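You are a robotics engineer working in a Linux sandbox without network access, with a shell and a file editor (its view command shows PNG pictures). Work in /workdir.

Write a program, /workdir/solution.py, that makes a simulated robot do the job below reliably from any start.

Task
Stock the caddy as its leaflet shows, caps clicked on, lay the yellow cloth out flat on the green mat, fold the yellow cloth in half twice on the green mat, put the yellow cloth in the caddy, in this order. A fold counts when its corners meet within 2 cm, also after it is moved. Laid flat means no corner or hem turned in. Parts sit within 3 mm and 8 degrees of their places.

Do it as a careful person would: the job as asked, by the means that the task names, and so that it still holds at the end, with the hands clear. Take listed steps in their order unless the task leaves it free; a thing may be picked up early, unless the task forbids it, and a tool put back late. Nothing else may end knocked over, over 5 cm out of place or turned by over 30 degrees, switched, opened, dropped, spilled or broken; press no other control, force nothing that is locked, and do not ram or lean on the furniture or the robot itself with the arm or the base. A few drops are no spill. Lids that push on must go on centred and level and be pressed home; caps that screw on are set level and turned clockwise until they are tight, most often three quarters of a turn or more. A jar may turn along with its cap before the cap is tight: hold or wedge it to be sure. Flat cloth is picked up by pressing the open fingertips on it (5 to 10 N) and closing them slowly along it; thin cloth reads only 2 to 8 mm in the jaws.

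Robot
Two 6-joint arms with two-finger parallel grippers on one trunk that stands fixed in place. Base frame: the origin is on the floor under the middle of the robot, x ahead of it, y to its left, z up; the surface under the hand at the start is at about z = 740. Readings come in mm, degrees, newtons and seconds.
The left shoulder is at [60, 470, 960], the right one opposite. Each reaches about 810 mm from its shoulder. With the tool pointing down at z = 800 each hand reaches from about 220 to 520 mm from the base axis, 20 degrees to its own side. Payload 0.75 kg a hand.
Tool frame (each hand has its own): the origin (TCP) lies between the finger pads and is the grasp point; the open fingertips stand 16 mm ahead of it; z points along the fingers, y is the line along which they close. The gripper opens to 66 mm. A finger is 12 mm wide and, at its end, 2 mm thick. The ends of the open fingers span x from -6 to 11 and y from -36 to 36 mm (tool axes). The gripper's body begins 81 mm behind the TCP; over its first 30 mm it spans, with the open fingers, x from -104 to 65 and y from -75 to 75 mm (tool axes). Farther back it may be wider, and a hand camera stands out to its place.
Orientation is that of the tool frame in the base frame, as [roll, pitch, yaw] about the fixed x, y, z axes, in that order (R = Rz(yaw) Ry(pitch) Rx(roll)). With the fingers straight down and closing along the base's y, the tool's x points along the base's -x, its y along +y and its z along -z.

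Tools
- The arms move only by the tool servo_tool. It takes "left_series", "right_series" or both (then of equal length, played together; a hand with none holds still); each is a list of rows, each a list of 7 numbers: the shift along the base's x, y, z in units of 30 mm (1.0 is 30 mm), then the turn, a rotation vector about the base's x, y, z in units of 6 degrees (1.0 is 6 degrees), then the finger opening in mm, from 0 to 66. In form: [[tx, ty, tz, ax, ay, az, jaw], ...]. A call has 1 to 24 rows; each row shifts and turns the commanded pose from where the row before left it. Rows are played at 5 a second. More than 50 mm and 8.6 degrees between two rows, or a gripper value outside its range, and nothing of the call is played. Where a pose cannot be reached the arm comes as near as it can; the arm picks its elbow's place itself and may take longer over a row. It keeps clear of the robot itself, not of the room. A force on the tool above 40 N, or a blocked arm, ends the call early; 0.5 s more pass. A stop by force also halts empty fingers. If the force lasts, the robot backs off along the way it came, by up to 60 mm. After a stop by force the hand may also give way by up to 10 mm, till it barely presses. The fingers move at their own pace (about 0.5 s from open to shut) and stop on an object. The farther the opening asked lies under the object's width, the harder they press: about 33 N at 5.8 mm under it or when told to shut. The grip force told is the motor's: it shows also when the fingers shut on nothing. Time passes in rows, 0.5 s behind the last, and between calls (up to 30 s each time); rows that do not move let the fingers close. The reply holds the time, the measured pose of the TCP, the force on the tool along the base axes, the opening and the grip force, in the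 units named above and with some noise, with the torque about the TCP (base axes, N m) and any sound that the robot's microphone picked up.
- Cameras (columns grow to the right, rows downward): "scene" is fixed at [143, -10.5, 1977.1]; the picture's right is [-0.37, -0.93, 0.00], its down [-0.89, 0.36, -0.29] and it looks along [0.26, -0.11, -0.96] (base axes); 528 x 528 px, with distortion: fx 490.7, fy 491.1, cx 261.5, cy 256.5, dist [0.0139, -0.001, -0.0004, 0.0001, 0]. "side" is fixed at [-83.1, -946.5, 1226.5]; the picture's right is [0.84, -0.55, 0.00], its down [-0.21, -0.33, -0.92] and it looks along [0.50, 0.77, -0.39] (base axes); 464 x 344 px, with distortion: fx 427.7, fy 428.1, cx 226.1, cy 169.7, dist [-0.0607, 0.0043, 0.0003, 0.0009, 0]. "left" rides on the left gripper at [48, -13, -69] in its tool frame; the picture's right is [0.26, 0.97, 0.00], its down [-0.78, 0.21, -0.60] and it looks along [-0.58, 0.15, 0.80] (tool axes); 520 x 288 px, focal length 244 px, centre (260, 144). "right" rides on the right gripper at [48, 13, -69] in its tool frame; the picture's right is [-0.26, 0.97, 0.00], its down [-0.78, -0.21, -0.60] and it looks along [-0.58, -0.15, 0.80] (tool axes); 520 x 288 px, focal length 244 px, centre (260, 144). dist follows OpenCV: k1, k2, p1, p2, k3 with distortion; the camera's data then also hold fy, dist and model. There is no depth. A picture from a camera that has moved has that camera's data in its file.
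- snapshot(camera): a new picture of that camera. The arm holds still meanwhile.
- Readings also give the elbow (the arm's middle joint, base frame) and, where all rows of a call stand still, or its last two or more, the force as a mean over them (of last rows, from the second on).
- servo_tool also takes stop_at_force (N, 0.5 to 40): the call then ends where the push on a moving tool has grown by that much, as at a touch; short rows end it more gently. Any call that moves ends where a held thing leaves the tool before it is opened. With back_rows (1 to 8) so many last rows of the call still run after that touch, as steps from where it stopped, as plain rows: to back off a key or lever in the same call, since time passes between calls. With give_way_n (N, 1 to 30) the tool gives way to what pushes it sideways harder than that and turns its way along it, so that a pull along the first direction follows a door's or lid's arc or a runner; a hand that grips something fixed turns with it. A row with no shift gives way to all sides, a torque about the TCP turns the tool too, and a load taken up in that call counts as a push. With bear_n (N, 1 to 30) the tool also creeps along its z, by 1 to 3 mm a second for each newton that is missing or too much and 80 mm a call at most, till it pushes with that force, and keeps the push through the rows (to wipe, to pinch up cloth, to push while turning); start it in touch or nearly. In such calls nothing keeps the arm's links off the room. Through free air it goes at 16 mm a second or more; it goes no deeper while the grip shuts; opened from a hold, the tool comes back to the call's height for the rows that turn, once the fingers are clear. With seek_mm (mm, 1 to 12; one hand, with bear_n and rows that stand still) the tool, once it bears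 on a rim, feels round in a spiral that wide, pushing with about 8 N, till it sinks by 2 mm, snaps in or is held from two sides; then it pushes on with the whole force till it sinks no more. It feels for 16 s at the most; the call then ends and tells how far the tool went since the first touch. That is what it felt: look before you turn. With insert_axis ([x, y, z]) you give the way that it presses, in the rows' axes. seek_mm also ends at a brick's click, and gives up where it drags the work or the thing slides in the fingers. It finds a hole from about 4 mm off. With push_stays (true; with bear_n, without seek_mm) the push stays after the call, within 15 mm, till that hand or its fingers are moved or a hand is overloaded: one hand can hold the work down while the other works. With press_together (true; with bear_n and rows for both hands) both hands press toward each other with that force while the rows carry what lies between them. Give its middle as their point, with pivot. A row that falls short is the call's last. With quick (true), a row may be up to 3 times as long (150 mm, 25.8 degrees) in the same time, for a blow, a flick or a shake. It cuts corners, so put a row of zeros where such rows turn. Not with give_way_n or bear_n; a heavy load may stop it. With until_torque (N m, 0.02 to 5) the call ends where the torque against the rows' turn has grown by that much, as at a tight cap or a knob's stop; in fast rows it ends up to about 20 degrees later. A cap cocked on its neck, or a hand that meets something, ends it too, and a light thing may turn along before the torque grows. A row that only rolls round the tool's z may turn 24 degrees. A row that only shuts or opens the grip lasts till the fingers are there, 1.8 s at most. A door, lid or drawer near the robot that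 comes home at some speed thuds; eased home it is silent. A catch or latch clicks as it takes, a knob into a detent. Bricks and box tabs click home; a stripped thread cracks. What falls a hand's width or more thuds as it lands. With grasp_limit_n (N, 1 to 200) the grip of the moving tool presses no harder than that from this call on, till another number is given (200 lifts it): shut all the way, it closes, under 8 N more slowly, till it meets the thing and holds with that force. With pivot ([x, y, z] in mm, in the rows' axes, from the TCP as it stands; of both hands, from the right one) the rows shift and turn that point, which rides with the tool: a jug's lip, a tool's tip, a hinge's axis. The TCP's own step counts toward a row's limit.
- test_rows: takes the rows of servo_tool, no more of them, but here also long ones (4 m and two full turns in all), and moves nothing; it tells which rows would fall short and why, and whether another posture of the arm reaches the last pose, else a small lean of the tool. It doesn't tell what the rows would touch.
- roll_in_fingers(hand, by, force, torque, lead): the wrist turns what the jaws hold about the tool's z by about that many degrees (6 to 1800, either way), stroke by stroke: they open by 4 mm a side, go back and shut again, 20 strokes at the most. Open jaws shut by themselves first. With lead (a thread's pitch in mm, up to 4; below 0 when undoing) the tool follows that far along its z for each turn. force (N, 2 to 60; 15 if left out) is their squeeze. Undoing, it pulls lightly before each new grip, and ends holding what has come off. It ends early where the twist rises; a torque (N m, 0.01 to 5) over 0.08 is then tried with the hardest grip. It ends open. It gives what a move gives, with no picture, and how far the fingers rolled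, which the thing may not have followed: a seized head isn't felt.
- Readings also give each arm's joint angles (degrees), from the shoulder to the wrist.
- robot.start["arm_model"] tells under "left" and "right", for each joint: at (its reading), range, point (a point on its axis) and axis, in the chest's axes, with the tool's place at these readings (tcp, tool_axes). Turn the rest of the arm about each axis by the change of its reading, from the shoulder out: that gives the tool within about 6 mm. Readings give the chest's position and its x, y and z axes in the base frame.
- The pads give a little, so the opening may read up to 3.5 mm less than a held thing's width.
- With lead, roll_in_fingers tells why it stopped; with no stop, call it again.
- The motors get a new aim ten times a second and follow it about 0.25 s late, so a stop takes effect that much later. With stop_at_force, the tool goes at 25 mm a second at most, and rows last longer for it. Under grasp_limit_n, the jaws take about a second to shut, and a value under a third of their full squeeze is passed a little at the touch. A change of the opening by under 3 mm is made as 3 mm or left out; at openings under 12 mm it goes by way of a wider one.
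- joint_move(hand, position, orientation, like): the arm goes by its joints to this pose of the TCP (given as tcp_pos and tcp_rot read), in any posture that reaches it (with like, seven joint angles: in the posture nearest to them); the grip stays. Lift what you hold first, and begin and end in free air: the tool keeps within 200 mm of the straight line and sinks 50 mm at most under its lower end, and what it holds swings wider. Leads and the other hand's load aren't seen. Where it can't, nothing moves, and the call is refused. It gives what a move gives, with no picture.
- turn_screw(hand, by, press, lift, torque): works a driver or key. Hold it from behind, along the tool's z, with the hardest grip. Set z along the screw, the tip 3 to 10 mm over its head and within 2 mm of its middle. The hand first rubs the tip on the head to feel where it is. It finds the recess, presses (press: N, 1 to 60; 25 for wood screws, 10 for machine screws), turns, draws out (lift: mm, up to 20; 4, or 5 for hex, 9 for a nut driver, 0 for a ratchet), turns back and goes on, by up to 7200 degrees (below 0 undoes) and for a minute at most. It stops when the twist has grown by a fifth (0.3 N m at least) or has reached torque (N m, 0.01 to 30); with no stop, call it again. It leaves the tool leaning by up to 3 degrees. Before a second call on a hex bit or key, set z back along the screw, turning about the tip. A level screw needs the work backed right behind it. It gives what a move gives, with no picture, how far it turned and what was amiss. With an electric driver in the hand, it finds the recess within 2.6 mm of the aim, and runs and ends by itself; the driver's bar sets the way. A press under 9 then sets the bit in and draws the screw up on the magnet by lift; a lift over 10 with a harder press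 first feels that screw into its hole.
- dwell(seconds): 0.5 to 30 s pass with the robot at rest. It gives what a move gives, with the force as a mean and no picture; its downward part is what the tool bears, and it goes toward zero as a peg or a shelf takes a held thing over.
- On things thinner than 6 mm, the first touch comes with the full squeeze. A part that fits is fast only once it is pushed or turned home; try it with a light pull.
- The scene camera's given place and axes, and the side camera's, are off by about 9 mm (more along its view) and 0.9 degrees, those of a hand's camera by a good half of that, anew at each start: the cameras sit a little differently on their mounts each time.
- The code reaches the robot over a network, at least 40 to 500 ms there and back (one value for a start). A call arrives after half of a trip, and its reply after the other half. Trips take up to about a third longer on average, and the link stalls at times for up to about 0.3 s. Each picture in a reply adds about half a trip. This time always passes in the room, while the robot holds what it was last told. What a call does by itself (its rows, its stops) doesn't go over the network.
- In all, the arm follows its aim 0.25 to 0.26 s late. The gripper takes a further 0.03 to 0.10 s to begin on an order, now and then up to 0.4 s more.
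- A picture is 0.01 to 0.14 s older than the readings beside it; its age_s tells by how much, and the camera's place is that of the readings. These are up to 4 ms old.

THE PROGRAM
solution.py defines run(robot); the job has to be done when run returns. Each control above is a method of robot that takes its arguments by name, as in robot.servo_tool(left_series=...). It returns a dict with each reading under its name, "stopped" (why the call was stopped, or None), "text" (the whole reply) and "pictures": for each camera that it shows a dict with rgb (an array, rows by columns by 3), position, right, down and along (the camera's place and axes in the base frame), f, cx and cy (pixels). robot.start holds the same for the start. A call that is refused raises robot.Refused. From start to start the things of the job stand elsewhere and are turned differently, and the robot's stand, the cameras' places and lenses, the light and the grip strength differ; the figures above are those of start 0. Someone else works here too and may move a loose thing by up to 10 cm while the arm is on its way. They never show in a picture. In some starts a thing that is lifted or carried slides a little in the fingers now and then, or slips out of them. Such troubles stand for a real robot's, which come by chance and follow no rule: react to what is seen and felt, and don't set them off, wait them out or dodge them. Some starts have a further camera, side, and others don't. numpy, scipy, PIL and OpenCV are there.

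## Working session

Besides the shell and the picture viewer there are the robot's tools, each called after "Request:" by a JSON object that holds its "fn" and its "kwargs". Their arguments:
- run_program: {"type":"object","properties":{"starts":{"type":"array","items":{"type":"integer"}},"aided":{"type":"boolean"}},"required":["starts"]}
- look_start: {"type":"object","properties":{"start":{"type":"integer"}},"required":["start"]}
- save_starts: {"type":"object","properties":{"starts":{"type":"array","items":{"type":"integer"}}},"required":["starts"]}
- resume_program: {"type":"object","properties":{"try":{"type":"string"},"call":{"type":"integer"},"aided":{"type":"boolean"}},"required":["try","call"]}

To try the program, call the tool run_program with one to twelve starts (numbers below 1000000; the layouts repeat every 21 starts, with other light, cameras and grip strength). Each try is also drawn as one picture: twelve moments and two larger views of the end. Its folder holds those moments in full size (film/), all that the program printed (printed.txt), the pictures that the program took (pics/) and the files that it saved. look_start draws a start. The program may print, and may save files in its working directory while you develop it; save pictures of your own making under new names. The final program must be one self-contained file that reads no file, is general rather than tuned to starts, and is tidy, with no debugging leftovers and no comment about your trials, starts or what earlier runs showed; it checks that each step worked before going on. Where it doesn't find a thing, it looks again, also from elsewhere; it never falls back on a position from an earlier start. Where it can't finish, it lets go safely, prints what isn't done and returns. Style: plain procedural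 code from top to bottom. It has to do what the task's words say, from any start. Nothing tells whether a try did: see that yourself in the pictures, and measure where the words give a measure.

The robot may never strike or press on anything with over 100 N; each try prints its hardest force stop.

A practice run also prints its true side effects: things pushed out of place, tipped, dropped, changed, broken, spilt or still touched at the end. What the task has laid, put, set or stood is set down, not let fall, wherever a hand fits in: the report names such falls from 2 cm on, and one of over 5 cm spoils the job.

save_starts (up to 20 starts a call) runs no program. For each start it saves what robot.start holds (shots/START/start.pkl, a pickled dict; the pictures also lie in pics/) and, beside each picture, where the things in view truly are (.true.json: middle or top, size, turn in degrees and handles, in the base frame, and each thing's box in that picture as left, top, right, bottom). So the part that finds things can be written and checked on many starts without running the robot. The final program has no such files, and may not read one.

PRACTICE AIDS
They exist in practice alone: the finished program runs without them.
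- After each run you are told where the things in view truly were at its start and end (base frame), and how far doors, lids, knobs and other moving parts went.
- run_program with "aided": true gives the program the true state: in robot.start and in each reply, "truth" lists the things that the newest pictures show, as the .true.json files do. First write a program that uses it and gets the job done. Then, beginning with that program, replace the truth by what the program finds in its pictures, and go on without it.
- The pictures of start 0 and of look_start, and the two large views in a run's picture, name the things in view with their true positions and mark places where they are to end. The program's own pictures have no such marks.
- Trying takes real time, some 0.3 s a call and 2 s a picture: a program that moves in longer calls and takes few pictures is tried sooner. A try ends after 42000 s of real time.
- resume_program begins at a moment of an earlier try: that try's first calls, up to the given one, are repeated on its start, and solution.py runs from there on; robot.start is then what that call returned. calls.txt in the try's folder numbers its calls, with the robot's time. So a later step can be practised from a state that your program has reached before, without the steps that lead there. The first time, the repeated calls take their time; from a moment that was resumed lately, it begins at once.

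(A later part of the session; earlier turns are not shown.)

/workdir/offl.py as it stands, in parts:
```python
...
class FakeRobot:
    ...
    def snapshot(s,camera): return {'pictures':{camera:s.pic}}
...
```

View /workdir/v/mg.png

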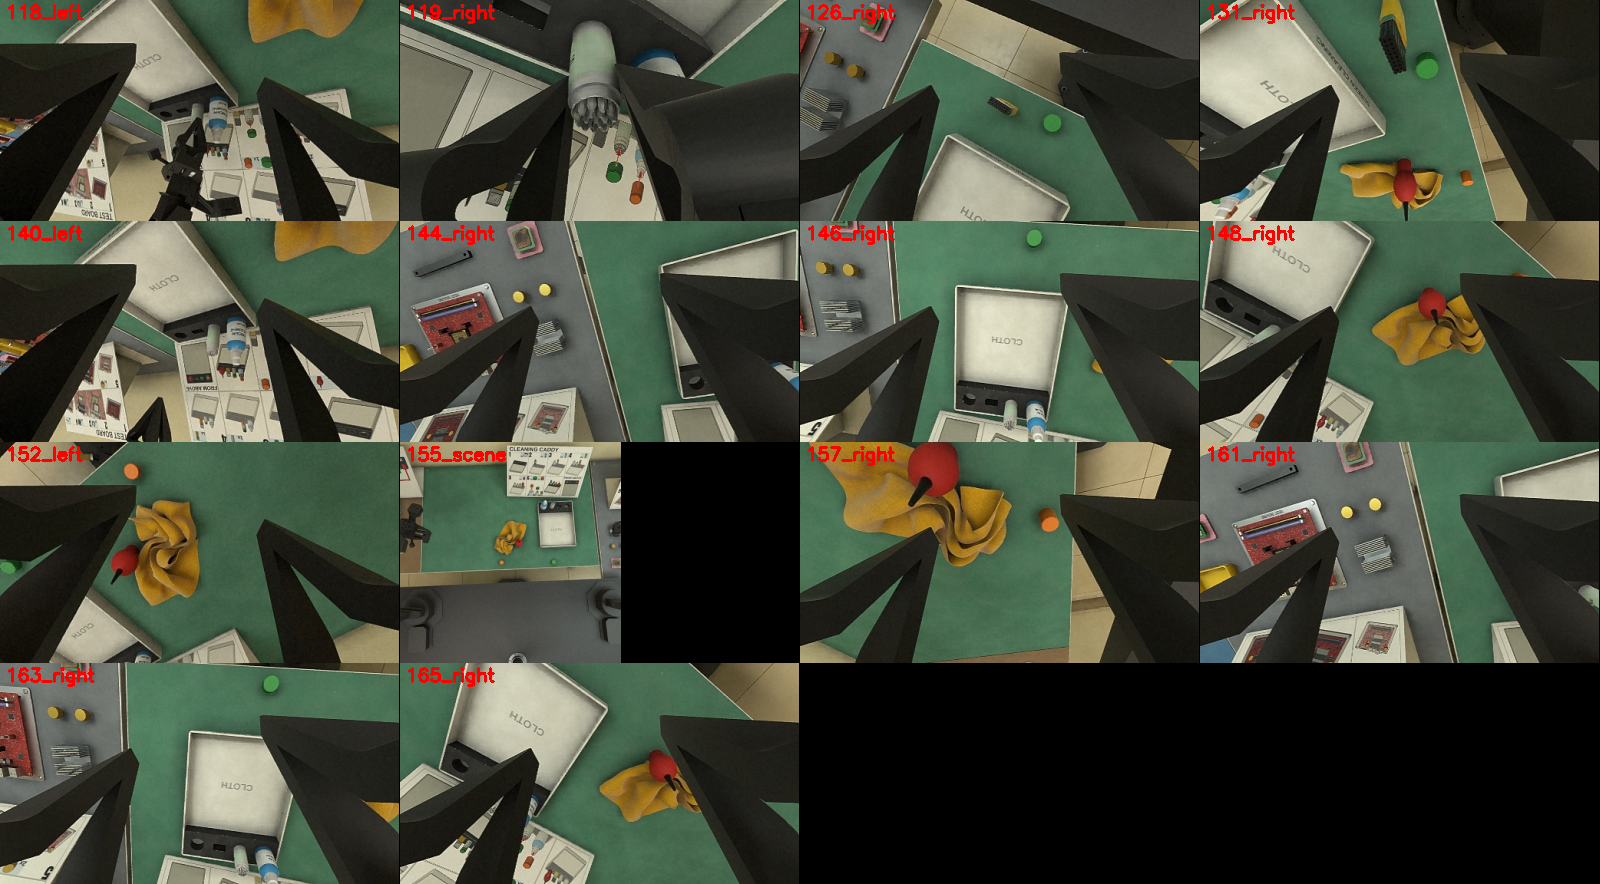

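```bash
cd /workdir && cat src/motion.py && cat src/main.py && cat b.sh && cat exp/g1.py && ls exp && cat dev.py | head -60
```

```text
# ---------------------------------------------------------------- moving the arms

PLAY = np.array([0.05, 0.55, 0.45, 0.15, 0.15, 0.0])  # how far each joint trails its command through friction
STIFFNESS = np.array([5.0, 5, 4, 2.5, 2, 2.5])  # N m for each degree that a joint is held back


class Stuck(Exception):
    """The step at hand cannot be carried on."""


def call(tool, **arguments):
    try:
        reply = getattr(S["robot"], tool)(**arguments)
    except S["robot"].Refused as refusal:
        raise Stuck(f"{tool} was refused: {refusal}")
    if "time" in reply:
        S["reading"] = reply
    return reply


def reading(hand, name):
    return S["reading"][f"{hand}_{name}"]


def read_joints(hand):
    mirror = 1 if hand == "right" else -1
    return np.delete(reading(hand, "joint angles"), 2) * np.array([mirror, 1, 1, mirror, 1, mirror])


def tool_pose(hand):
    """Where the tool truly is: the readings with the calibration applied."""
    q, model = read_joints(hand), S["model"][hand]
    p, R = chain(hand, q + model[:6])[2]
    return p + model[6:9] + reading(hand, "tcp_pos") - chain(hand, q)[2][0], R


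def true_joints(hand):
    return joints_at(hand, tool_pose(hand), read_joints(hand))


def joints_at(hand, pose, near=None):
    return joints_for(hand, (pose[0] - S["model"][hand][6:9], pose[1]), near)


def wrist_span(hand, pose):
    return np.linalg.norm(pose[0] - HAND_LENGTH * pose[1][:, 2] - SHOULDER[hand] - S["model"][hand][6:9])


def reachable(hand, pose):
    return within_limits(hand, joints_at(hand, pose))


def command_for(hand, q):
    """The pose to ask for so that the joints stand at q, against their friction and the push that is wanted."""
    axes, points, (tcp, _) = chain(hand, q)
    give = np.cross(axes, tcp - points) @ S["push"][hand] / 1000 / STIFFNESS
    return chain(hand, q - S["model"][hand][:6] + PLAY * S["play"][hand] + give)[2]


def rows_for(hand, joints, push=None):
    """Rows that lead a hand from where it is through these joint angles, building up a push (N) on the way."""
    q, rows = true_joints(hand), []
    last = command_for(hand, q)
    pushes = np.linspace(S["push"][hand], np.zeros(3) if push is None else push, len(joints) + 1)[1:]
    for goal, S["push"][hand] in zip(joints, pushes):
        S["play"][hand] = np.clip(S["play"][hand] + (goal - q) / 0.15, -1, 1)
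        q, pose = goal, command_for(hand, goal)
        rows.append(np.r_[(pose[0] - last[0]) / 30, turn_vector(pose[1] @ last[1].T) / 6, S["jaw"][hand]])
        last = pose
    return np.array(rows)


def send(rows, **options):
    """Plays rows for one hand or both. True if all of them ran."""
    count = len(next(iter(rows.values())))
    split = {hand: [] for hand in rows}
    for i in range(count):
        parts = max(int(max(np.linalg.norm(r[i, :3]) * 30 / 49, np.linalg.norm(r[i, 3:6]) * 6 / 8.4)) + 1
                    for r in rows.values())
        for hand, r in rows.items():
            split[hand] += [[float(v) for v in (*(r[i, :6] / parts), r[i, 6])]] * parts
    for first in range(0, len(next(iter(split.values()))), 24):
        series = {hand + "_series": r[first:first + 24] for hand, r in split.items()}
        reply = call("servo_tool", **series, **options)
        S["sounds"] += " ".join(str(value) for key, value in reply.items() if "sound" in key or "heard" in key)
        if reply["stopped"] or any("out of reach" in key for key in reply):
            dbg("STOP", reply["stopped"], [(k, v) for k, v in reply.items() if "out of reach" in k])
            for hand in rows:
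                S["play"][hand], S["push"][hand] = np.zeros(6), np.zeros(3)
            return False
    return True


def steps_between(a, b, step):
    turned = np.linalg.norm(turn_vector(b[1] @ a[1].T))
    return int(max(np.linalg.norm(b[0] - a[0]) / step, turned / min(7.0, step / 3))) + 1


def follow(paths, step=38.0, jaws=None, rest=0, push=None, **options):
    """Moves hands in straight lines through their lists of poses, in time with each other, then rests for some rows."""
    S["jaw"].update(jaws or {})
    last = {hand: tool_pose(hand) for hand in paths}
    joints = {hand: [true_joints(hand)] for hand in paths}
    for goals in zip(*paths.values()):
        goals = dict(zip(paths, goals))
        count = max(steps_between(last[hand], goals[hand], step) for hand in paths)
        for hand in paths:
            for k in range(1, count + 1):
                joints[hand].append(joints_at(hand, blend(last[hand], goals[hand], k / count), joints[hand][-1]))
        last = goals
    return send({hand: rows_for(hand, q[1:] + q[-1:] * rest, push) for hand, q in joints.items()}, **options)


def go(hand, *poses, jaw=None, **options):
    return follow({hand: poses}, jaws=None if jaw is None else {hand: jaw}, **options)


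def sweep(goals):
    """Moves hands by their joints, straight from where these stand to where they must. True if all rows ran."""
    ends = {hand: (true_joints(hand), joints_at(hand, pose)) for hand, pose in goals.items()}
    count = 1
    for hand, (a, b) in ends.items():
        way = [chain(hand, a + (b - a) * s)[2] for s in np.linspace(0, 1, 7)]
        count = max(count, int(6 * max(max(np.linalg.norm(v[0] - u[0]) / 44,
                                           np.linalg.norm(turn_vector(v[1] @ u[1].T)) / 7.8)
                                       for u, v in zip(way, way[1:]))) + 1)
    shares = np.arange(1, count + 1)[:, None] / count
    return send({hand: rows_for(hand, a + (b - a) * shares) for hand, (a, b) in ends.items()})


def swing(goals, jaw=None):
    """Moves hands through free air by their joints, which also unwinds the wrists. True if they have got there."""
    def astray(hand):
        return np.abs(true_joints(hand) - joints_at(hand, goals[hand])).max()

    if jaw is not None:
        S["jaw"].update({hand: jaw for hand in goals})
    if goals and not sweep(goals):
        for hand in [*goals, *goals]:
            if astray(hand) > 4:
                sweep({hand: goals[hand]})
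    for hand in goals:
        if astray(hand) > 25:
            q = joints_at(hand, goals[hand]) - S["model"][hand][:6]
            p, R = chain(hand, q)[2]
            mirror = 1 if hand == "right" else -1
            like = np.insert(q * np.array([mirror, 1, 1, mirror, 1, mirror]), 2, 0.0)
            try:
                call("joint_move", hand=hand, position=p.tolist(), like=like.tolist(),
                     orientation=Rotation.from_matrix(R).as_euler("xyz", degrees=True).tolist())
            except Stuck:
                return False
    return all(astray(hand) < 8 for hand in goals)


def press(hands, force):
    """Has hands that touch something bear straight down on it with this force, without sliding."""
    return send({hand: rows_for(hand, [true_joints(hand)] * 3, -force * UP) for hand in hands})


def still(hands, jaws, **options):
    """Rows that only work the fingers, one for each opening in `jaws`."""
    for hand in hands:
        S["jaw"][hand] = jaws[-1]
    return send({hand: np.c_[np.zeros((len(jaws), 6)), jaws] for hand in hands}, **options)


def shifted(pose, by):
    return pose[0] + by, pose[1]


def pose_with(point, place, R):
    """The pose that brings a point given in the tool's frame to a place."""
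    return place - R @ point, R


# ---------------------------------------------------------------- the job

def prepare():
    """Finds the caddy, calibrates both arms and the scene camera on it, and finds the parts."""
    S["aside"] = plan_aside(look("scene")["t"])
    for unsure, needed in ((135, 3), (210, 3), (330, 2)):
        first_sight(overview(), (520.0, -150.0, 0.0), 330)
        views = []
        for hand in ("right", "left"):
            seen, fitting = calibrate(hand, unsure * (hand == "right"))
            if fitting < needed:
                break
            views += seen + survey(hand)
            swing({hand: PARKED[hand]})
        else:
            S["leaflet"] = S["caddy"][0] + 158
            learn_scene()
            return note_parts(views)
    raise Stuck("the caddy was not found")


def draw_back():
    """Sets down whatever a hand still holds, and takes both hands clear."""
    for hand in HANDS:
        if reading(hand, "grasp_force") > 3 and reading(hand, "gripper_width") > SHUT + 0.6:
            p, R = tool_pose(hand)
            go(hand, (at(p, TABLE + 25), R), step=10, stop_at_force=10)
            still([hand], [min(reading(hand, "gripper_width") + 20, OPEN)])
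        rise(hand, 930)
    swing(PARKED, OPEN)


def run(robot):
    begin(robot)
    try:
        prepare()
        for name in PROFILES:
            stock(name)
        rise("right", 930)
        stow_cloth()
        astray = parts_out_of_place()
        print(f"Not done: {', '.join(astray)} no longer in place." if astray
              else "The caddy is stocked, and the cloth lies folded in it.")
    except (Stuck, ValueError) as problem:
        left_over = [name for name in PROFILES if name not in S["seated"]] + ["cloth"]
        print(f"Not finished: {problem}. Not done: {', '.join(left_over)}.")
    try:
        draw_back()
    except Stuck as problem:
        print(f"The hands could not be drawn back: {problem}.")
#!/bin/sh
# b.sh exp/x.py : library + experiment -> solution.py
cd /workdir; L=""; for m in kin cam motion calib survey parts stock cloth fold main; do [ -f src/$m.py ] && L="$L src/$m.py"; done
python3 build.py $L "$@"
python3 lint.py
NAMES=dict(bottle='blue spray bottle',tube='swab tube',brush='yellow dusting brush',puffer='red air puffer',cap='orange spray cap',lid='green swab lid')
KNOWN={}
def remember():
    for t in LOG.truth or []: KNOWN[t['name']]=t
def true_off(name):
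    t,c=true(NAMES[name]),true('white cleaning')
    if t and c: return (np.array(t['centre'])-c['centre'])[:2]-HOLES[CLOSES.get(name,name)],t['centre'][2]-height_of(name)/2-740-SEAT_HEIGHT[name],t.get('tilt')
def W(p):
    return from_caddy(np.array(p,float)-at(KNOWN['c0'],TABLE),KNOWN.get('caddy0'))
def report(tag):
    remember(); c=KNOWN.get('yellow cloth')
    if c and 'c0' in KNOWN: dbg(tag,W(c['own_corners']).round().astype(int).tolist(),c['lies_open'],c['top_z'],[reading(h,'gripper_width') for h in HANDS])
    else: dbg(tag,[[0,0,740]],0,740)
def shots():
    look('scene')
def setup(robot):
    begin(robot); remember(); prepare(); remember()
    if 'white cleaning caddy' in KNOWN: KNOWN['c0']=KNOWN['white cleaning caddy']['centre'][:2]; KNOWN['caddy0']=S['caddy'].copy()
_v.py
c1.py
c2.py
c3.py
c4.py
c5.py
c6.py
c7.py
c8.py
c9.py
cf.py
cl.py
cloth_021.py
cloth_022.py
cloth_032.py
cloth_038.py
cloth_050.py
e1.py
e2.py
e3.py
e4.py
e5.py
e6.py
e7.py
f10.py
f11.py
f12.py
f13.py
f14.py
f15.py
f2.py
f20.py
f3.py
f4.py
f5.py
f6.py
f7.py
f8.py
f9.py
fold_021.py
fold_022.py
fold_032.py
fold_038.py
fold_050.py
g1.py
g2.py
g3.py
g4.py
h1.py
h2.py
lib0.py
tab.py
tr.py
import pickle,glob,numpy as np,cv2
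np.set_printoptions(precision=2,suppress=True,linewidth=200)
def rundir(n):
    return glob.glob('/workdir/runs/%03d_*'%int(n))[0] if str(n).isdigit() else n
def load(n):
    out=[]
    with open(rundir(n)+'/log.pkl','rb') as f:
        while True:
            try: out.append(pickle.load(f))
            except Exception: break
    return out
def pics(n,cam=None):
    out=[];last=None
    for i,name,kw,rep in load(n):
        if 'time' in rep: last=rep
        for c,p in (rep.get('pictures') or {}).items():
            if cam is None or c in cam:
                p=dict(p);p['n']=i;p['cam']=c;p['read']=last;p['truth']=rep.get('truth');out.append(p)
    return out
def montage(ims,path,cols=3,scale=1,labels=None):
    o=[]
    h=max(i.shape[0] for i in ims);w=max(i.shape[1] for i in ims)
    for k,im in enumerate(ims):
        if im.ndim==2: im=np.dstack([im]*3)
        b=np.zeros((h,w,3),np.uint8);b[:im.shape[0],:im.shape[1]]=im
        b=cv2.resize(b,None,fx=scale,fy=scale,interpolation=cv2.INTER_CUBIC if scale>1 else cv2.INTER_AREA)
        b=np.ascontiguousarray(b[:,:,::-1])
        if labels: cv2.putText(b,str(labels[k]),(4,18),0,0.6,(255,0,255),2)
        o.append(b)
    while len(o)%cols:o.append(np.zeros_like(o[0]))
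    cv2.imwrite(path,np.vstack([np.hstack(o[i:i+cols]) for i in range(0,len(o),cols)]),[cv2.IMWRITE_JPEG_QUALITY,92])
def up(p):
    return np.ascontiguousarray(p['rgb'][::-1,::-1]) if p['cam'] in('left','right') else p['rgb'].copy()
def tr(p,name):
    for t in (p.get('truth') or []):
        if name in t['name']: return t
```

```bash
cd /workdir && cat src/parts.py src/survey.py
```

```text
# ---------------------------------------------------------------- finding the parts

# Profiles from the foot up: height, radius and the colour above that height. For the flat brush, half its thickness.
PROFILES = {
    "bottle": [(0, 17, "blue"), (28, 17, "pale"), (68, 17, "blue"), (75, 16.5, "blue"), (82, 11, "pale"),
               (86, 11, "pale"), (87, 9, "pale"), (96, 9, "pale"), (97, 6, "pale"), (106, 6, "pale")],
    "tube": [(0, 12, "pale"), (72, 12, "pale"), (73, 11, "pale"), (76, 11, "pale"), (77, 8, "any"), (83, 8, "any")],
    "brush": [(0, 7, "yellow"), (30, 7, "yellow"), (58, 5, "any"), (67, 5, "dark"), (68, 4.2, "dark"), (90, 4.2, "dark")],
    "puffer": [(0, 14, "red"), (26, 14, "red"), (32, 18, "red"), (40, 20.4, "red"), (48, 21, "red"), (57, 19.6, "red"),
               (65, 16, "red"), (71, 11, "red"), (75, 4.5, "dark"), (112, 1.5, "dark")],
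    "lid": [(0, 12.3, "green"), (16, 12.3, "green")],
    "cap": [(0, 11, "orange"), (24, 11, "orange")]}
BRUSH_HALF_WIDTH = 12.6
HUES = {"blue": (205, 22, 0.5), "red": (0, 13, 0.6), "orange": (23, 9, 0.45), "yellow": (45, 10, 0.62),
        "green": (122, 17, 0.45), "cloth": (40, 17, 0.4)}


def colour_map(view, colour):
    """How much each pixel looks like a colour, from 0 to 1."""
    maps = view.setdefault("maps", {})
    if colour not in maps:
        hue, sat, val = hue_sat_val(view)
        level = mat_brightness(view)
        if colour == "mat":
            maps[colour] = mat_colour(view) * (1 - colour_map(view, "green"))
        elif colour == "any":
            maps[colour] = 1 - colour_map(view, "mat")
        elif colour == "pale":
            maps[colour] = ramp(sat, 0.3 + 0.12 * hue_near(hue, 80, 45), 0.2) * ramp(val, 0.5 * level, 0.7 * level)
        elif colour == "dark":
            maps[colour] = ramp(val, 0.75 * level, 0.55 * level) * ramp(sat, 0.55, 0.4)
        else:
            middle, width, least = HUES[colour]
            dim = 0.35 * level if colour == "cloth" else 0.08
            maps[colour] = hue_near(hue, middle, width) * ramp(sat, least - 0.08, least + 0.08) * ramp(val, dim, 1.6 * dim)
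    return maps[colour]


def height_of(name):
    return PROFILES[name][-1][0]


def section(name, z):
    """Radius and colour at a height."""
    heights, radii, colours = zip(*PROFILES[name])
    return np.interp(z, heights, radii), colours[np.searchsorted(heights, z, "right") - 1]


def rings(name, step=4.0):
    """Points on a part's surface in its own frame, ring above ring."""
    heights = np.union1d([row[0] for row in PROFILES[name]], np.arange(0, height_of(name), step))
    round_ = np.array([towards(a) for a in np.arange(0, 360, 7.5)])
    square = round_ / np.linalg.norm(round_, 5, axis=1, keepdims=True)
    radii = [section(name, z)[0] for z in heights]
    return np.array([(square * [r, BRUSH_HALF_WIDTH, 0] if name == "brush" else r * round_) + z * UP
                     for r, z in zip(radii, heights)])


def part_evidence(view, name, feet):
    """For each place of the foot: how far a view speaks for the part standing there, and how much of it is in sight."""
    facing = at((view["t"] - feet).T, np.zeros(len(feet))).T
    facing /= np.maximum(np.linalg.norm(facing, axis=1, keepdims=True), 1e-6)
    across = np.cross(facing, UP)
    total, seen, levels = np.zeros(len(feet)), np.zeros(len(feet)), np.linspace(0.1, 0.92, 7) * height_of(name)
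    for z in levels:
        radius, colour = section(name, z)
        like, mat = colour_map(view, colour), colour_map(view, "mat")
        wide = 1.3 * (BRUSH_HALF_WIDTH if name == "brush" else radius) + 4
        inside = project(view, feet + z * UP + radius * np.array([0.6 * facing + k * across for k in (-0.5, 0.5)]))
        outside = project(view, feet + z * UP + wide * np.array([-across, across]))
        free = sample(view["free"], inside, order=0).mean(0)
        total += free * ((sample(like, inside) - 0.7 * sample(mat, inside)).mean(0)
                         - 0.8 * (sample(like, outside) * sample(view["free"], outside, order=0)).mean(0))
        seen += free
    ground = project(view, feet + 30 * np.array([-across, across, facing]))
    total += 0.25 * seen * (sample(colour_map(view, "mat"), ground).max(0) - 1)
    return total / len(levels), seen / len(levels)


def part_scores(name, views, feet):
    """How well the views together speak for a part at each place of its foot; and the evidence of each view."""
    evidence = np.array([part_evidence(view, name, feet) for view in views])
    return evidence[:, 0].sum(0) / (evidence[:, 1].sum(0) + 0.08 * len(views)), evidence


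def search_part(name, views, near, reach):
    """The place near another at which a part's colours fit best, and its score."""
    for span, step in ((reach, 3), (6, 1)):
        feet = near + grid(*[np.arange(-span, span + 1, step)] * 2, 0)
        scores = part_scores(name, views, feet)[0]
        near = feet[scores.argmax()]
    return near, scores.max()


def silhouette(view, points):
    """Those points of a stack of rings that lie on its outline in a view: their indices, pixels and normals."""
    pixels = project(view, points)
    low = np.clip(pixels.reshape(-1, 2).min(0), -300, 800) - 8
    scaled = np.clip((pixels - low) * 3, 0, 3000)
    mask = np.zeros(tuple(scaled.reshape(-1, 2).max(0)[::-1].astype(int) + 24), np.uint8)
    for pair in zip(scaled, scaled[1:]):
        cv2.fillConvexPoly(mask, cv2.convexHull(np.rint(np.vstack(pair)).astype(np.int32)), 1)
    depth = cv2.distanceTransform(mask, cv2.DIST_L2, 5)
    scaled = scaled.reshape(-1, 2)
    chosen = np.flatnonzero(sample(depth, scaled) < 1.8)
    slope = np.gradient(cv2.GaussianBlur(mask.astype(np.float32), (0, 0), 4))
    normals = -np.c_[sample(slope[1], scaled[chosen]), sample(slope[0], scaled[chosen])]
    normals /= np.maximum(np.linalg.norm(normals, axis=1, keepdims=True), 1e-9)
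    _, spread = np.unique(np.rint(scaled[chosen] / 6), axis=0, return_index=True)
    return chosen[spread], pixels.reshape(-1, 2)[chosen[spread]], normals[spread]


def colour_borders(view, name, pose, own):
    """Points on the near side of a part where one colour meets another: as `silhouette`, with the colour inside."""
    out = []
    for below, above in zip(PROFILES[name], PROFILES[name][1:]):
        if below[2] != above[2] and above[1] > 4.6:
            ring = own[own[:, 0, 2] == above[0]][0]
            placed = ring @ pose[1].T + pose[0]
            outward = np.cross(np.roll(placed, -1, 0) - np.roll(placed, 1, 0), pose[1][:, 2])
            near = np.flatnonzero([unit(n) @ unit(view["t"] - p) > 0.25 for n, p in zip(outward, placed)])
            way, colour = (-1, above[2]) if below[2] in ("pale", "any") else (1, below[2])
            for k in near:
                before, here, after, up = project(view, np.array([placed[k - 1], placed[k], placed[(k + 1) % len(ring)],
                                                                  placed[k] + way * pose[1][:, 2]]))
                normal = unit((after - before)[::-1] * [1, -1])
                out.append((ring[k], here, normal * np.sign(normal @ (up - here)), colour))
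    return out


def part_edges(view, name, pose, radius, hidden=None):
    """Points of a part's edges in its own frame with the pixels found for them and normals; and how many were sought.

    Points between the two heights in `hidden` are left out."""
    own = rings(name)
    chosen, start, normals = silhouette(view, own @ pose[1].T + pose[0])
    sought = [(point, pixel, normal, section(name, point[2])[1])
              for point, pixel, normal in zip(own.reshape(-1, 3)[chosen], start, normals)]
    points, start, normals, colours = map(np.array, zip(*sought, *colour_borders(view, name, pose, own)))
    steps = np.arange(-radius - 2, radius + 2.01, 0.5)
    line = start[:, None] + steps[:, None] * normals[:, None]
    rgb = cv2.GaussianBlur(view["rgb"].astype(np.float32), (0, 0), 0.7)
    profile = np.stack([sample(rgb[..., c], line) for c in range(3)], -1)
    change = np.linalg.norm(profile[:, 5:-3] - profile[:, 3:-5], axis=2)
    like = np.zeros(line.shape[:2])
    for colour in set(colours):
        like[colours == colour] = sample(colour_map(view, colour), line[colours == colour])
    free = sample(view["free"], line, order=0)
    change *= free[:, 8:] * free[:, :-8]
    steps = steps[4:-4]
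    strength = change * (0.1 + like[:, :-8]) * (1.25 - like[:, 8:]) * np.exp(-0.7 * (steps / radius)**2)
    row, best = np.arange(len(points)), np.clip(strength.argmax(1), 1, len(steps) - 2)
    before, peak, after = change[row, best - 1], change[row, best], change[row, best + 1]
    offset = steps[best] + 0.5 * np.clip(0.5 * (before - after) / np.minimum(before - 2 * peak + after, -1e-6), -1, 1)
    in_sight = free[:, free.shape[1] // 2] > 0
    if hidden:
        in_sight &= (points[:, 2] < hidden[0]) | (points[:, 2] > hidden[1])
    found = (strength[row, best] > 3) & in_sight
    return (points[found], (start + offset[:, None] * normals)[found], normals[found]), in_sight.sum()


def fit_part(name, views, pose_for, spread, start, radii=(6, 4, 2.5)):
    """Fits the numbers that `pose_for` turns into a pose. Returns them and the share of the outline that agrees."""
    x = np.array(start, float)

    def errors(x):
        p, R = pose_for(x)
        return np.concatenate([edge_errors(view, e[0] @ R.T + p, *e[1:]) for view, (e, _) in zip(views, edges)])

    for radius in radii:
        edges = [part_edges(view, name, pose_for(x), radius) for view in views]
        x = least_squares(lambda x: np.r_[softened(errors(x), radius / 4), (x - start) / spread], x, x_scale=spread).x
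    return x, (np.abs(errors(x)) < 1.3).sum() / max(sum(count for _, count in edges), 25)


def standing(x):
    return at(x, TABLE), turn([0, 0, x[2]])


def fit_standing(name, views, foot):
    """Place and yaw of a part that stands near `foot`, and how well that fits."""
    fits = [fit_part(name, views, standing, np.array([8, 8, 40.0]), [foot[0], foot[1], yaw])
            for yaw in (np.arange(-75, 90, 30) if name == "brush" else [0])]
    return max(fits, key=lambda fit: fit[1])


def find_part(name, views):
    """Where on the mat a part stands, or None. Its colours suggest places, and its outline decides between them."""
    x, y, _ = S["caddy"]
    feet = grid(np.arange(S["front"] + 14, x + 160, 6), np.arange(y - 300, y + 480, 6), TABLE)
    feet = feet[(np.abs(to_caddy(feet)[:, :2]) > CADDY_HIGH[:2] + 5).any(1)]
    (scores, evidence), highest, best = part_scores(name, views, feet), 0.7, None
    for _ in range(3):
        i = scores.argmax()
        speaks, seen = evidence[:, :, i].T
        clearest = [views[k] for k in np.argsort(-seen - 0.3 * speaks)[:3] if seen[k] > 0.3]
        if clearest and scores[i] > max(0.15, highest - 1):
            foot, score = search_part(name, views, feet[i], 0)
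            place, fit = fit_standing(name, clearest, foot)
            dbg("seen", name, place, round(score, 2), round(fit, 2))
            if fit > 0.4 and score + fit > highest:
                highest, best = score + fit, at(place, TABLE)
        scores[np.linalg.norm(feet - feet[i], axis=1) < 35] = -1
    return best

# ---------------------------------------------------------------- looking round

PARKED = {"left": (np.array([375.0, 430, 1010]), tool_frame(-15, 0)),
          "right": (np.array([375.0, -480, 1010]), tool_frame(0, 0))}
# Views of the caddy: azimuth from the line from the shoulder, lean, distance, and the point looked at (caddy's x).
CALIBRATION_VIEWS = {"right": [(-20, 0, 440, 0), (-55, 0, 400, 0), (-25, 15, 300, 80), (10, 20, 320, 70),
                               (30, 0, 360, 20), (-5, -20, 380, 0)],
                     "left": [(0, 8, 450, 0), (-30, 15, 420, 0), (-8, 28, 390, 20), (9, 12, 420, 40)]}


def hidden_share(hand, pose, eye):
    """How much of the place of work an arm in this pose hides from an eye."""
    joints = [*chain(hand, joints_at(hand, pose))[1][1:4], pose[0]]
    arm = np.vstack([np.linspace(a, b, 8) for a, b in zip(joints, joints[1:])]) - eye
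    places = np.vstack([grid(np.linspace(370, 660, 8), np.linspace(-400, -120, 8), TABLE),
                        grid(np.linspace(280, 600, 6), np.linspace(-110, 230, 6), TABLE)])
    rays = np.array([unit(place - eye) for place in places])
    return (np.linalg.norm(np.cross(arm[:, None], rays), axis=2).min(0) < 65).mean()


def plan_aside(eye):
    """Poses out of the scene camera's way for those arms that are in it when parked."""
    aside = {}
    for hand, side in LEFTWARD.items():
        poses = [(at(SHOULDER[hand] + radius * towards(side * by), z), tool_frame(side * by, 0))
                 for by, radius, z in product((0, 35, 70), (315, 230), (1010, 1130))]
        shares = [hidden_share(hand, pose, eye) + 0.004 * i for i, pose in enumerate(poses)]
        if min(shares) < hidden_share(hand, PARKED[hand], eye) - 0.06:
            aside[hand] = poses[np.argmin(shares)]
    dbg("aside", aside)
    return aside


def overview():
    """The scene camera's view with the arms out of its way. They end parked."""
    swing(PARKED, OPEN)
    swing(S["aside"])
    view = look("scene")
    swing({hand: PARKED[hand] for hand in S["aside"]})
    return view


def radial(hand, point):
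    return heading(point[:2] - SHOULDER[hand][:2])


def viewpoint(hand, target, azimuth, lean, distance, lowest=905.0):
    """A reachable pose from which the hand's camera has `target` between the fingers."""
    camera = camera_in_tool(hand)
    for _ in range(30):
        pose = pose_with(camera["t"] + distance * camera["R"][:, 2], target, tool_frame(azimuth, lean))
        wrist_bend = joints_at(hand, pose)[4]
        if pose[0][2] < lowest:
            distance += 12
        elif np.linalg.norm(pose[0] - HAND_LENGTH * pose[1][:, 2] - SHOULDER[hand]) > 575 or wrist_bend > 119:
            lean, distance = lean + 2, distance + 4
        elif (pose[0][0] < 270 or not reachable(hand, pose)) and wrist_bend < 113:
            lean -= 3
        else:
            break
    return pose


def look_from(hand, pose):
    swing({hand: pose}, OPEN)
    return look(hand)


def calibrate(hand, unsure):
    """Calibrates an arm on the caddy, whose place is unsure by so many mm. Returns the views, and how many fit well."""
    views, S["model"][hand] = [], np.zeros(15)
    for azimuth, lean, distance, x in CALIBRATION_VIEWS[hand]:
        target = from_caddy(np.array([x, 0.0, 10.0]))
        views.append(look_from(hand, viewpoint(hand, target, radial(hand, target) + azimuth, lean, distance)))
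        if unsure and len(views) == 1:
            first_sight(views[0], S["caddy"], unsure)
    return calibrate_from(hand, views, unsure > 0)
```

```bash
cd /workdir && cp solution.py sol_069_check.py && cmp sol_069.py solution.py && rm sol_069_check.py; cat > solution.py <<'EOF'
def run(robot):
    s = robot.start
    print(s.get("text"))
    for cam in ("right", "side", "scene"):
        try:
            r = robot.snapshot(camera=cam)
        except robot.Refused as e:
            print(e)
            continue
        for t in r.get("truth") or []:
            if "brush" in t["name"]:
                print(cam, t)
EOF
```

```text
(no output)
```

Request:
{"fn": "resume_program", "kwargs": {"try": "069_start136", "call": 113, "aided": true}}

```text
start 136: the program ran to its end; ended at 163 s after 3 calls; force stops 0; side effects: clean brush is still touched; picture: runs/070_start136/film.png
truly, at the start (base frame, mm): blue spray bottle middle [306.0, -173.0, 793.0], turned -172.0 degrees; swab tube middle [393.0, -449.0, 781.0], turned -26.0 degrees; yellow dusting brush middle [291.0, -296.0, 785.0], turned -95.0 degrees; red air puffer middle [392.0, -38.0, 796.0], turned 162.0 degrees; orange spray cap middle [290.0, 63.0, 752.0], turned 79.0 degrees; green swab lid middle [281.0, -230.0, 748.0], turned 47.0 degrees; yellow cloth middle [424.0, 20.0, 758.0], its own corners [[393.0, 67.0, 741.0], [338.0, 8.0, 763.0], [504.0, -44.0, 741.0], [445.0, 79.0, 744.0]], 26% lying open; green mat top [574.0, 15.0, 740.0], turned -90.0 degrees; caddy top [471.0, -260.0, 744.0], turned -90.0 degrees; white cleaning caddy middle [500.0, -260.0, 754.0], turned -90.0 degrees
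truly, at the end (base frame, mm): blue spray bottle middle [603.0, -189.0, 797.0], turned -148.0 degrees; swab tube middle [602.0, -238.0, 785.0], turned 55.0 degrees; yellow dusting brush middle [288.0, -296.0, 785.0], turned -87.0 degrees; red air puffer middle [392.0, -38.0, 796.0], turned 162.0 degrees; orange spray cap middle [290.0, 63.0, 752.0], turned 79.0 degrees; green swab lid middle [281.0, -230.0, 748.0], turned 47.0 degrees; yellow cloth middle [424.0, 20.0, 758.0], its own corners [[393.0, 67.0, 741.0], [338.0, 8.0, 763.0], [504.0, -44.0, 741.0], [445.0, 79.0, 744.0]], 26% lying open; green mat top [574.0, 15.0, 740.0], turned -90.0 degrees; caddy top [471.0, -260.0, 744.0], turned -90.0 degrees; white cleaning caddy middle [500.0, -260.0, 754.0], turned -90.0 degrees; brass thumb nut middle [357.0, -570.0, 750.0], turned -90.0 degrees; burnt processor middle [262.0, -583.0, 755.0], turned -90.0 degrees; pink chip rest middle [262.0, -583.0, 746.0], turned -90.0 degrees; brass thumb nut middle [357.0, -626.0, 750.0], turned -90.0 degrees; finned aluminium block middle [447.0, -598.0, 757.0], turned -86.0 degrees; white data lead middle [392.0, 722.0, 743.0]
time: 161.3
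left_tcp_pos: [397.2, 418.9, 1017.7]
left_tcp_rot: [178.4, 0.3, 164.2]
left_contact_force: [5.4, -1.6, -0.2]
left_mean force: [5.51, -1.13, -0.29]
left_ft_torque: [0.07, -0.1, -0.01]
left_gripper_width: 66.1
left_grasp_force: 0.0
left_joint angles: [9.5, -3.1, 0.0, 101.9, -1.6, 80.8, -6.1]
left_elbow: [101.9, 462.9, 1263.0]
right_tcp_pos: [286.3, -293.0, 808.6]
right_tcp_rot: [-178.5, 5.9, -85.2]
right_contact_force: [-1.0, -0.4, 3.4]
right_mean force: [-1.01, 0.0, 3.57]
right_ft_torque: [-0.04, -0.06, 0.05]
right_gripper_width: 13.3
right_grasp_force: 20.7
right_joint angles: [35.0, 7.1, 0.0, 137.0, 8.2, 31.8, -66.6]
right_elbow: [139.2, -415.0, 1249.9]
right joints allow a turn about the tool's z of: [240.0, -110.0]
chest position: [0.0, 0.0, 960.0]
chest axes: [[1.0, 0.0, 0.0], [0.0, 1.0, 0.0], [0.0, 0.0, 1.0]]
right {'name': 'yellow dusting brush', 'centre': [288.0, -296.0, 785.0], 'size': [27.0, 14.0, 90.0], 'yaw': -87.0, 'tilt': 4, 'foot_top_z': [740.0, 831.0]}
side {'name': 'yellow dusting brush', 'centre': [288.0, -296.0, 785.0], 'size': [27.0, 14.0, 90.0], 'yaw': -87.0, 'tilt': 4, 'foot_top_z': [740.0, 831.0]}
scene {'name': 'yellow dusting brush', 'centre': [288.0, -296.0, 785.0], 'size': [27.0, 14.0, 90.0], 'yaw': -87.0, 'tilt': 4, 'foot_top_z': [740.0, 831.0]}
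```

```bash
cd /workdir && ls runs/070_start136/pics | tail -8; python3 - <<'EOF'
import cv2,glob,numpy as np
fs=sorted(glob.glob('/workdir/runs/070_start136/pics/*.png'))[-3:]
print(fs)
ims=[cv2.resize(cv2.imread(f),None,fx=1.5,fy=1.5,interpolation=cv2.INTER_CUBIC) for f in fs]
ims.append(cv2.resize(cv2.imread('/workdir/runs/069_start136/pics/131_right.png'),None,fx=1.5,fy=1.5,interpolation=cv2.INTER_CUBIC))
o=np.zeros((1000,1600,3),np.uint8)
o[:432,:780]=ims[0][:432,:780]; o[:516,800:800+696]=ims[1][:516,:696]; o[520:952,:780]=ims[3]; o[520:1000,800:1592]=ims[2][200:680]
cv2.imwrite('/workdir/v/a.png',o)
EOF
```

```text
137_right.json
137_right.png
138_side.json
138_side.png
139_scene.json
139_scene.png
['/workdir/runs/070_start136/pics/137_right.png', '/workdir/runs/070_start136/pics/138_side.png', '/workdir/runs/070_start136/pics/139_scene.png']
```

View /workdir/v/a.png

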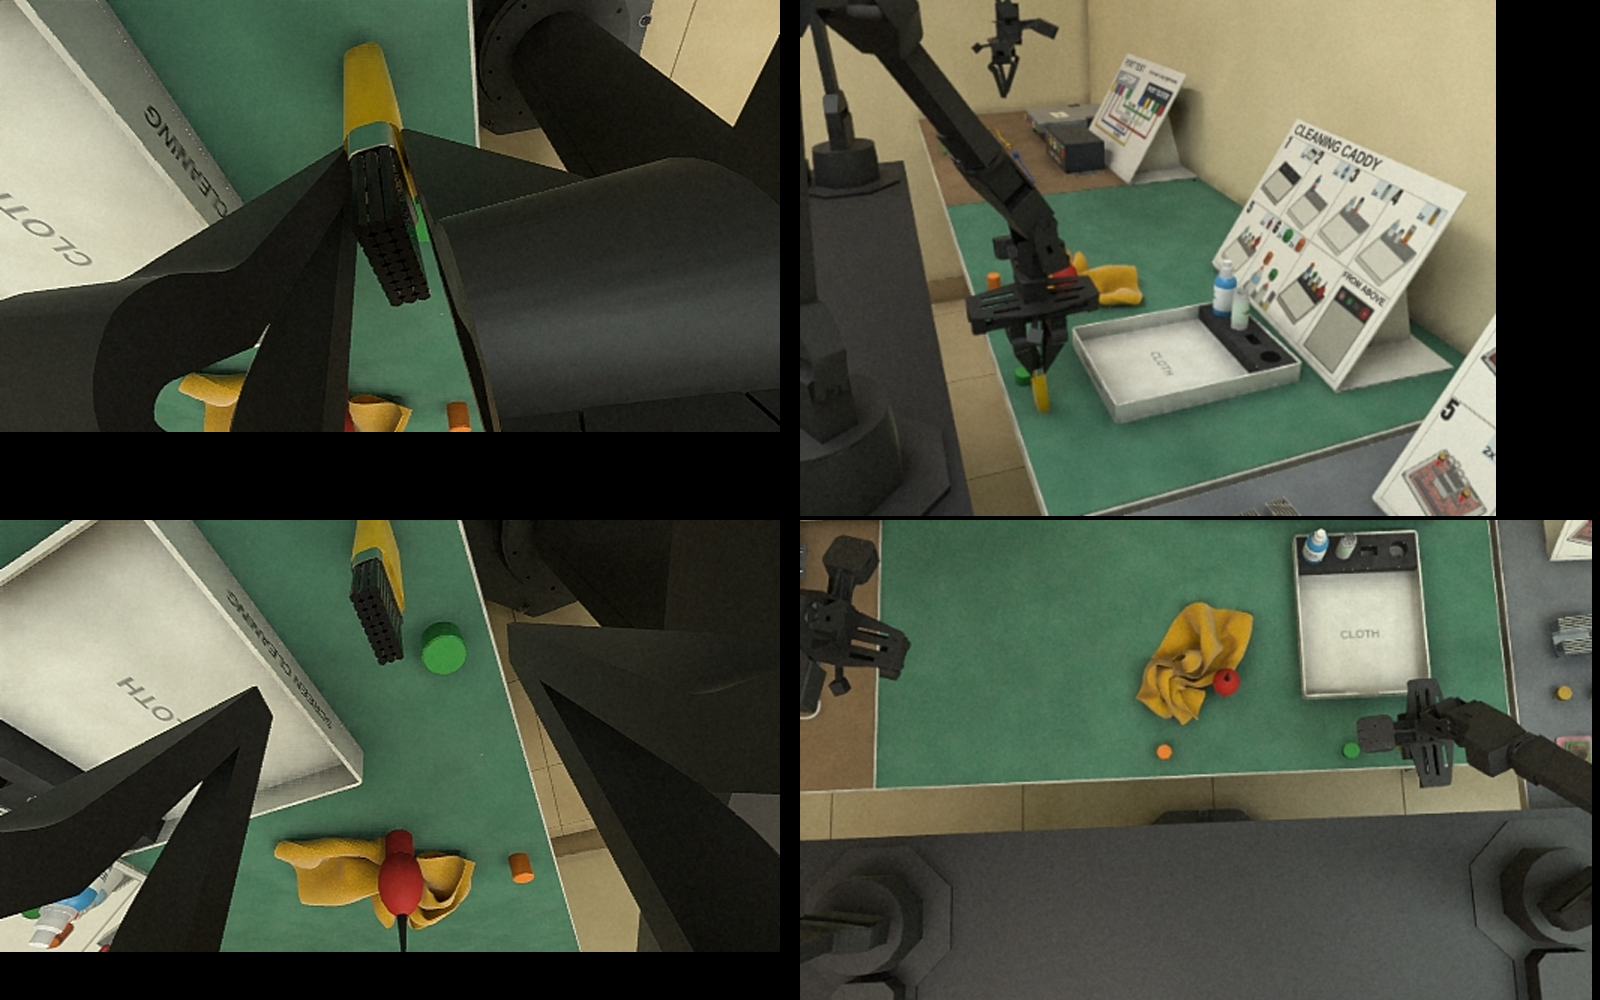

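Request:
{"fn": "resume_program", "kwargs": {"try": "069_start136", "call": 114, "aided": true}}

```text
start 136: the program ran to its end; ended at 164 s after 3 calls; force stops 0; side effects: clean brush is still touched; picture: runs/071_start136/film.png
truly, at the start (base frame, mm): blue spray bottle middle [306.0, -173.0, 793.0], turned -172.0 degrees; swab tube middle [393.0, -449.0, 781.0], turned -26.0 degrees; yellow dusting brush middle [291.0, -296.0, 785.0], turned -95.0 degrees; red air puffer middle [392.0, -38.0, 796.0], turned 162.0 degrees; orange spray cap middle [290.0, 63.0, 752.0], turned 79.0 degrees; green swab lid middle [281.0, -230.0, 748.0], turned 47.0 degrees; yellow cloth middle [424.0, 20.0, 758.0], its own corners [[393.0, 67.0, 741.0], [338.0, 8.0, 763.0], [504.0, -44.0, 741.0], [445.0, 79.0, 744.0]], 26% lying open; green mat top [574.0, 15.0, 740.0], turned -90.0 degrees; caddy top [471.0, -260.0, 744.0], turned -90.0 degrees; white cleaning caddy middle [500.0, -260.0, 754.0], turned -90.0 degrees
truly, at the end (base frame, mm): blue spray bottle middle [603.0, -189.0, 797.0], turned -148.0 degrees; swab tube middle [602.0, -238.0, 785.0], turned 55.0 degrees; yellow dusting brush middle [292.0, -294.0, 907.0], turned -86.0 degrees; red air puffer middle [392.0, -38.0, 796.0], turned 162.0 degrees; orange spray cap middle [290.0, 63.0, 752.0], turned 79.0 degrees; green swab lid middle [281.0, -230.0, 748.0], turned 47.0 degrees; yellow cloth middle [424.0, 20.0, 758.0], its own corners [[393.0, 67.0, 741.0], [338.0, 8.0, 763.0], [504.0, -44.0, 741.0], [445.0, 79.0, 744.0]], 26% lying open; green mat top [574.0, 15.0, 740.0], turned -90.0 degrees; caddy top [471.0, -260.0, 744.0], turned -90.0 degrees; white cleaning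 caddy middle [500.0, -260.0, 754.0], turned -90.0 degrees; brass thumb nut middle [357.0, -570.0, 750.0], turned -90.0 degrees; pink chip rest middle [262.0, -583.0, 746.0], turned -90.0 degrees; brass thumb nut middle [357.0, -626.0, 750.0], turned -90.0 degrees; finned aluminium block middle [447.0, -598.0, 757.0], turned -86.0 degrees; white data lead middle [392.0, 722.0, 743.0]; blue network lead middle [467.0, 723.0, 743.0]
time: 163.1
left_tcp_pos: [397.1, 418.9, 1017.8]
left_tcp_rot: [178.4, 0.3, 164.2]
left_contact_force: [5.1, -1.5, -0.3]
left_ft_torque: [0.04, -0.09, -0.01]
left_gripper_width: 66.1
left_grasp_force: 0.1
left_joint angles: [9.5, -3.2, 0.0, 101.9, -1.6, 80.8, -6.1]
left_elbow: [102.0, 462.9, 1263.0]
right_tcp_pos: [294.0, -296.2, 929.4]
right_tcp_rot: [-177.4, 4.7, -86.7]
right_contact_force: [1.3, 0.4, -6.6]
right_ft_torque: [0.16, -0.11, -0.03]
right_gripper_width: 13.3
right_grasp_force: 20.2
right_joint angles: [34.8, -9.6, 0.0, 126.8, 3.0, 58.2, -60.0]
right_elbow: [67.0, -465.1, 1266.1]
right joints allow a turn about the tool's z of: [230.0, -110.0]
chest position: [0.0, 0.0, 960.0]
chest axes: [[1.0, 0.0, 0.0], [0.0, 1.0, 0.0], [0.0, 0.0, 1.0]]
right {'name': 'yellow dusting brush', 'centre': [292.0, -294.0, 906.0], 'size': [27.0, 14.0, 90.0], 'yaw': -86.0, 'tilt': 5, 'foot_top_z': [861.0, 952.0]}
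side {'name': 'yellow dusting brush', 'centre': [292.0, -294.0, 906.0], 'size': [27.0, 14.0, 90.0], 'yaw': -86.0, 'tilt': 5, 'foot_top_z': [861.0, 952.0]}
scene {'name': 'yellow dusting brush', 'centre': [292.0, -294.0, 906.0], 'size': [27.0, 14.0, 90.0], 'yaw': -86.0, 'tilt': 5, 'foot_top_z': [861.0, 952.0]}
```

Request:
{"fn": "resume_program", "kwargs": {"try": "069_start136", "call": 115, "aided": true}}

```text
start 136: the program ran to its end; ended at 168 s after 3 calls; force stops 0; side effects: none; picture: runs/072_start136/film.png
truly, at the start (base frame, mm): blue spray bottle middle [306.0, -173.0, 793.0], turned -172.0 degrees; swab tube middle [393.0, -449.0, 781.0], turned -26.0 degrees; yellow dusting brush middle [291.0, -296.0, 785.0], turned -95.0 degrees; red air puffer middle [392.0, -38.0, 796.0], turned 162.0 degrees; orange spray cap middle [290.0, 63.0, 752.0], turned 79.0 degrees; green swab lid middle [281.0, -230.0, 748.0], turned 47.0 degrees; yellow cloth middle [424.0, 20.0, 758.0], its own corners [[393.0, 67.0, 741.0], [338.0, 8.0, 763.0], [504.0, -44.0, 741.0], [445.0, 79.0, 744.0]], 26% lying open; green mat top [574.0, 15.0, 740.0], turned -90.0 degrees; caddy top [471.0, -260.0, 744.0], turned -90.0 degrees; white cleaning caddy middle [500.0, -260.0, 754.0], turned -90.0 degrees
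truly, at the end (base frame, mm): blue spray bottle middle [603.0, -189.0, 797.0], turned -148.0 degrees; swab tube middle [602.0, -238.0, 785.0], turned 55.0 degrees; yellow dusting brush middle [290.0, -301.0, 785.0], turned -84.0 degrees; red air puffer middle [392.0, -38.0, 796.0], turned 162.0 degrees; orange spray cap middle [290.0, 63.0, 752.0], turned 79.0 degrees; green swab lid middle [281.0, -230.0, 748.0], turned 47.0 degrees; yellow cloth middle [424.0, 20.0, 758.0], its own corners [[393.0, 67.0, 741.0], [338.0, 8.0, 763.0], [504.0, -44.0, 741.0], [445.0, 79.0, 744.0]], 26% lying open; green mat top [574.0, 15.0, 740.0], turned -90.0 degrees; caddy top [471.0, -260.0, 744.0], turned -90.0 degrees; white cleaning caddy middle [500.0, -260.0, 754.0], turned -90.0 degrees; caddy leaflet middle [768.0, -198.0, 873.0], turned -94.0 degrees; finned aluminium block middle [447.0, -598.0, 757.0], turned -86.0 degrees; white data lead middle [392.0, 722.0, 743.0]; blue network lead middle [467.0, 723.0, 743.0]; burnt processor middle [262.0, -583.0, 755.0], turned -90.0 degrees; pink chip rest middle [262.0, -583.0, 746.0], turned -90.0 degrees
time: 166.3
left_tcp_pos: [397.0, 419.0, 1017.6]
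left_tcp_rot: [178.4, 0.3, 164.2]
left_contact_force: [2.3, -0.8, 1.5]
left_ft_torque: [-0.07, 0.17, 0.0]
left_gripper_width: 66.1
left_grasp_force: 0.1
left_joint angles: [9.5, -3.2, 0.0, 101.9, -1.6, 80.8, -6.1]
left_elbow: [102.0, 462.9, 1263.0]
right_tcp_pos: [557.5, -311.2, 903.3]
right_tcp_rot: [-179.0, 3.7, -91.1]
right_contact_force: [-12.2, -3.6, -1.6]
right_ft_torque: [0.14, -0.15, -0.03]
right_gripper_width: 0.0
right_grasp_force: 0.2
right_joint angles: [16.5, 35.5, 0.0, 67.4, 3.3, 75.1, -73.2]
right_elbow: [274.0, -407.1, 1170.1]
right joints allow a turn about the tool's z of: [240.0, -100.0]
chest position: [0.0, 0.0, 960.0]
chest axes: [[1.0, 0.0, 0.0], [0.0, 1.0, 0.0], [0.0, 0.0, 1.0]]
right {'name': 'yellow dusting brush', 'centre': [290.0, -301.0, 785.0], 'size': [27.0, 14.0, 90.0], 'yaw': -84.0, 'tilt': 0, 'foot_top_z': [740.0, 830.0]}
side {'name': 'yellow dusting brush', 'centre': [290.0, -301.0, 785.0], 'size': [27.0, 14.0, 90.0], 'yaw': -84.0, 'tilt': 0, 'foot_top_z': [740.0, 830.0]}
scene {'name': 'yellow dusting brush', 'centre': [290.0, -301.0, 785.0], 'size': [27.0, 14.0, 90.0], 'yaw': -84.0, 'tilt': 0, 'foot_top_z': [740.0, 830.0]}
```

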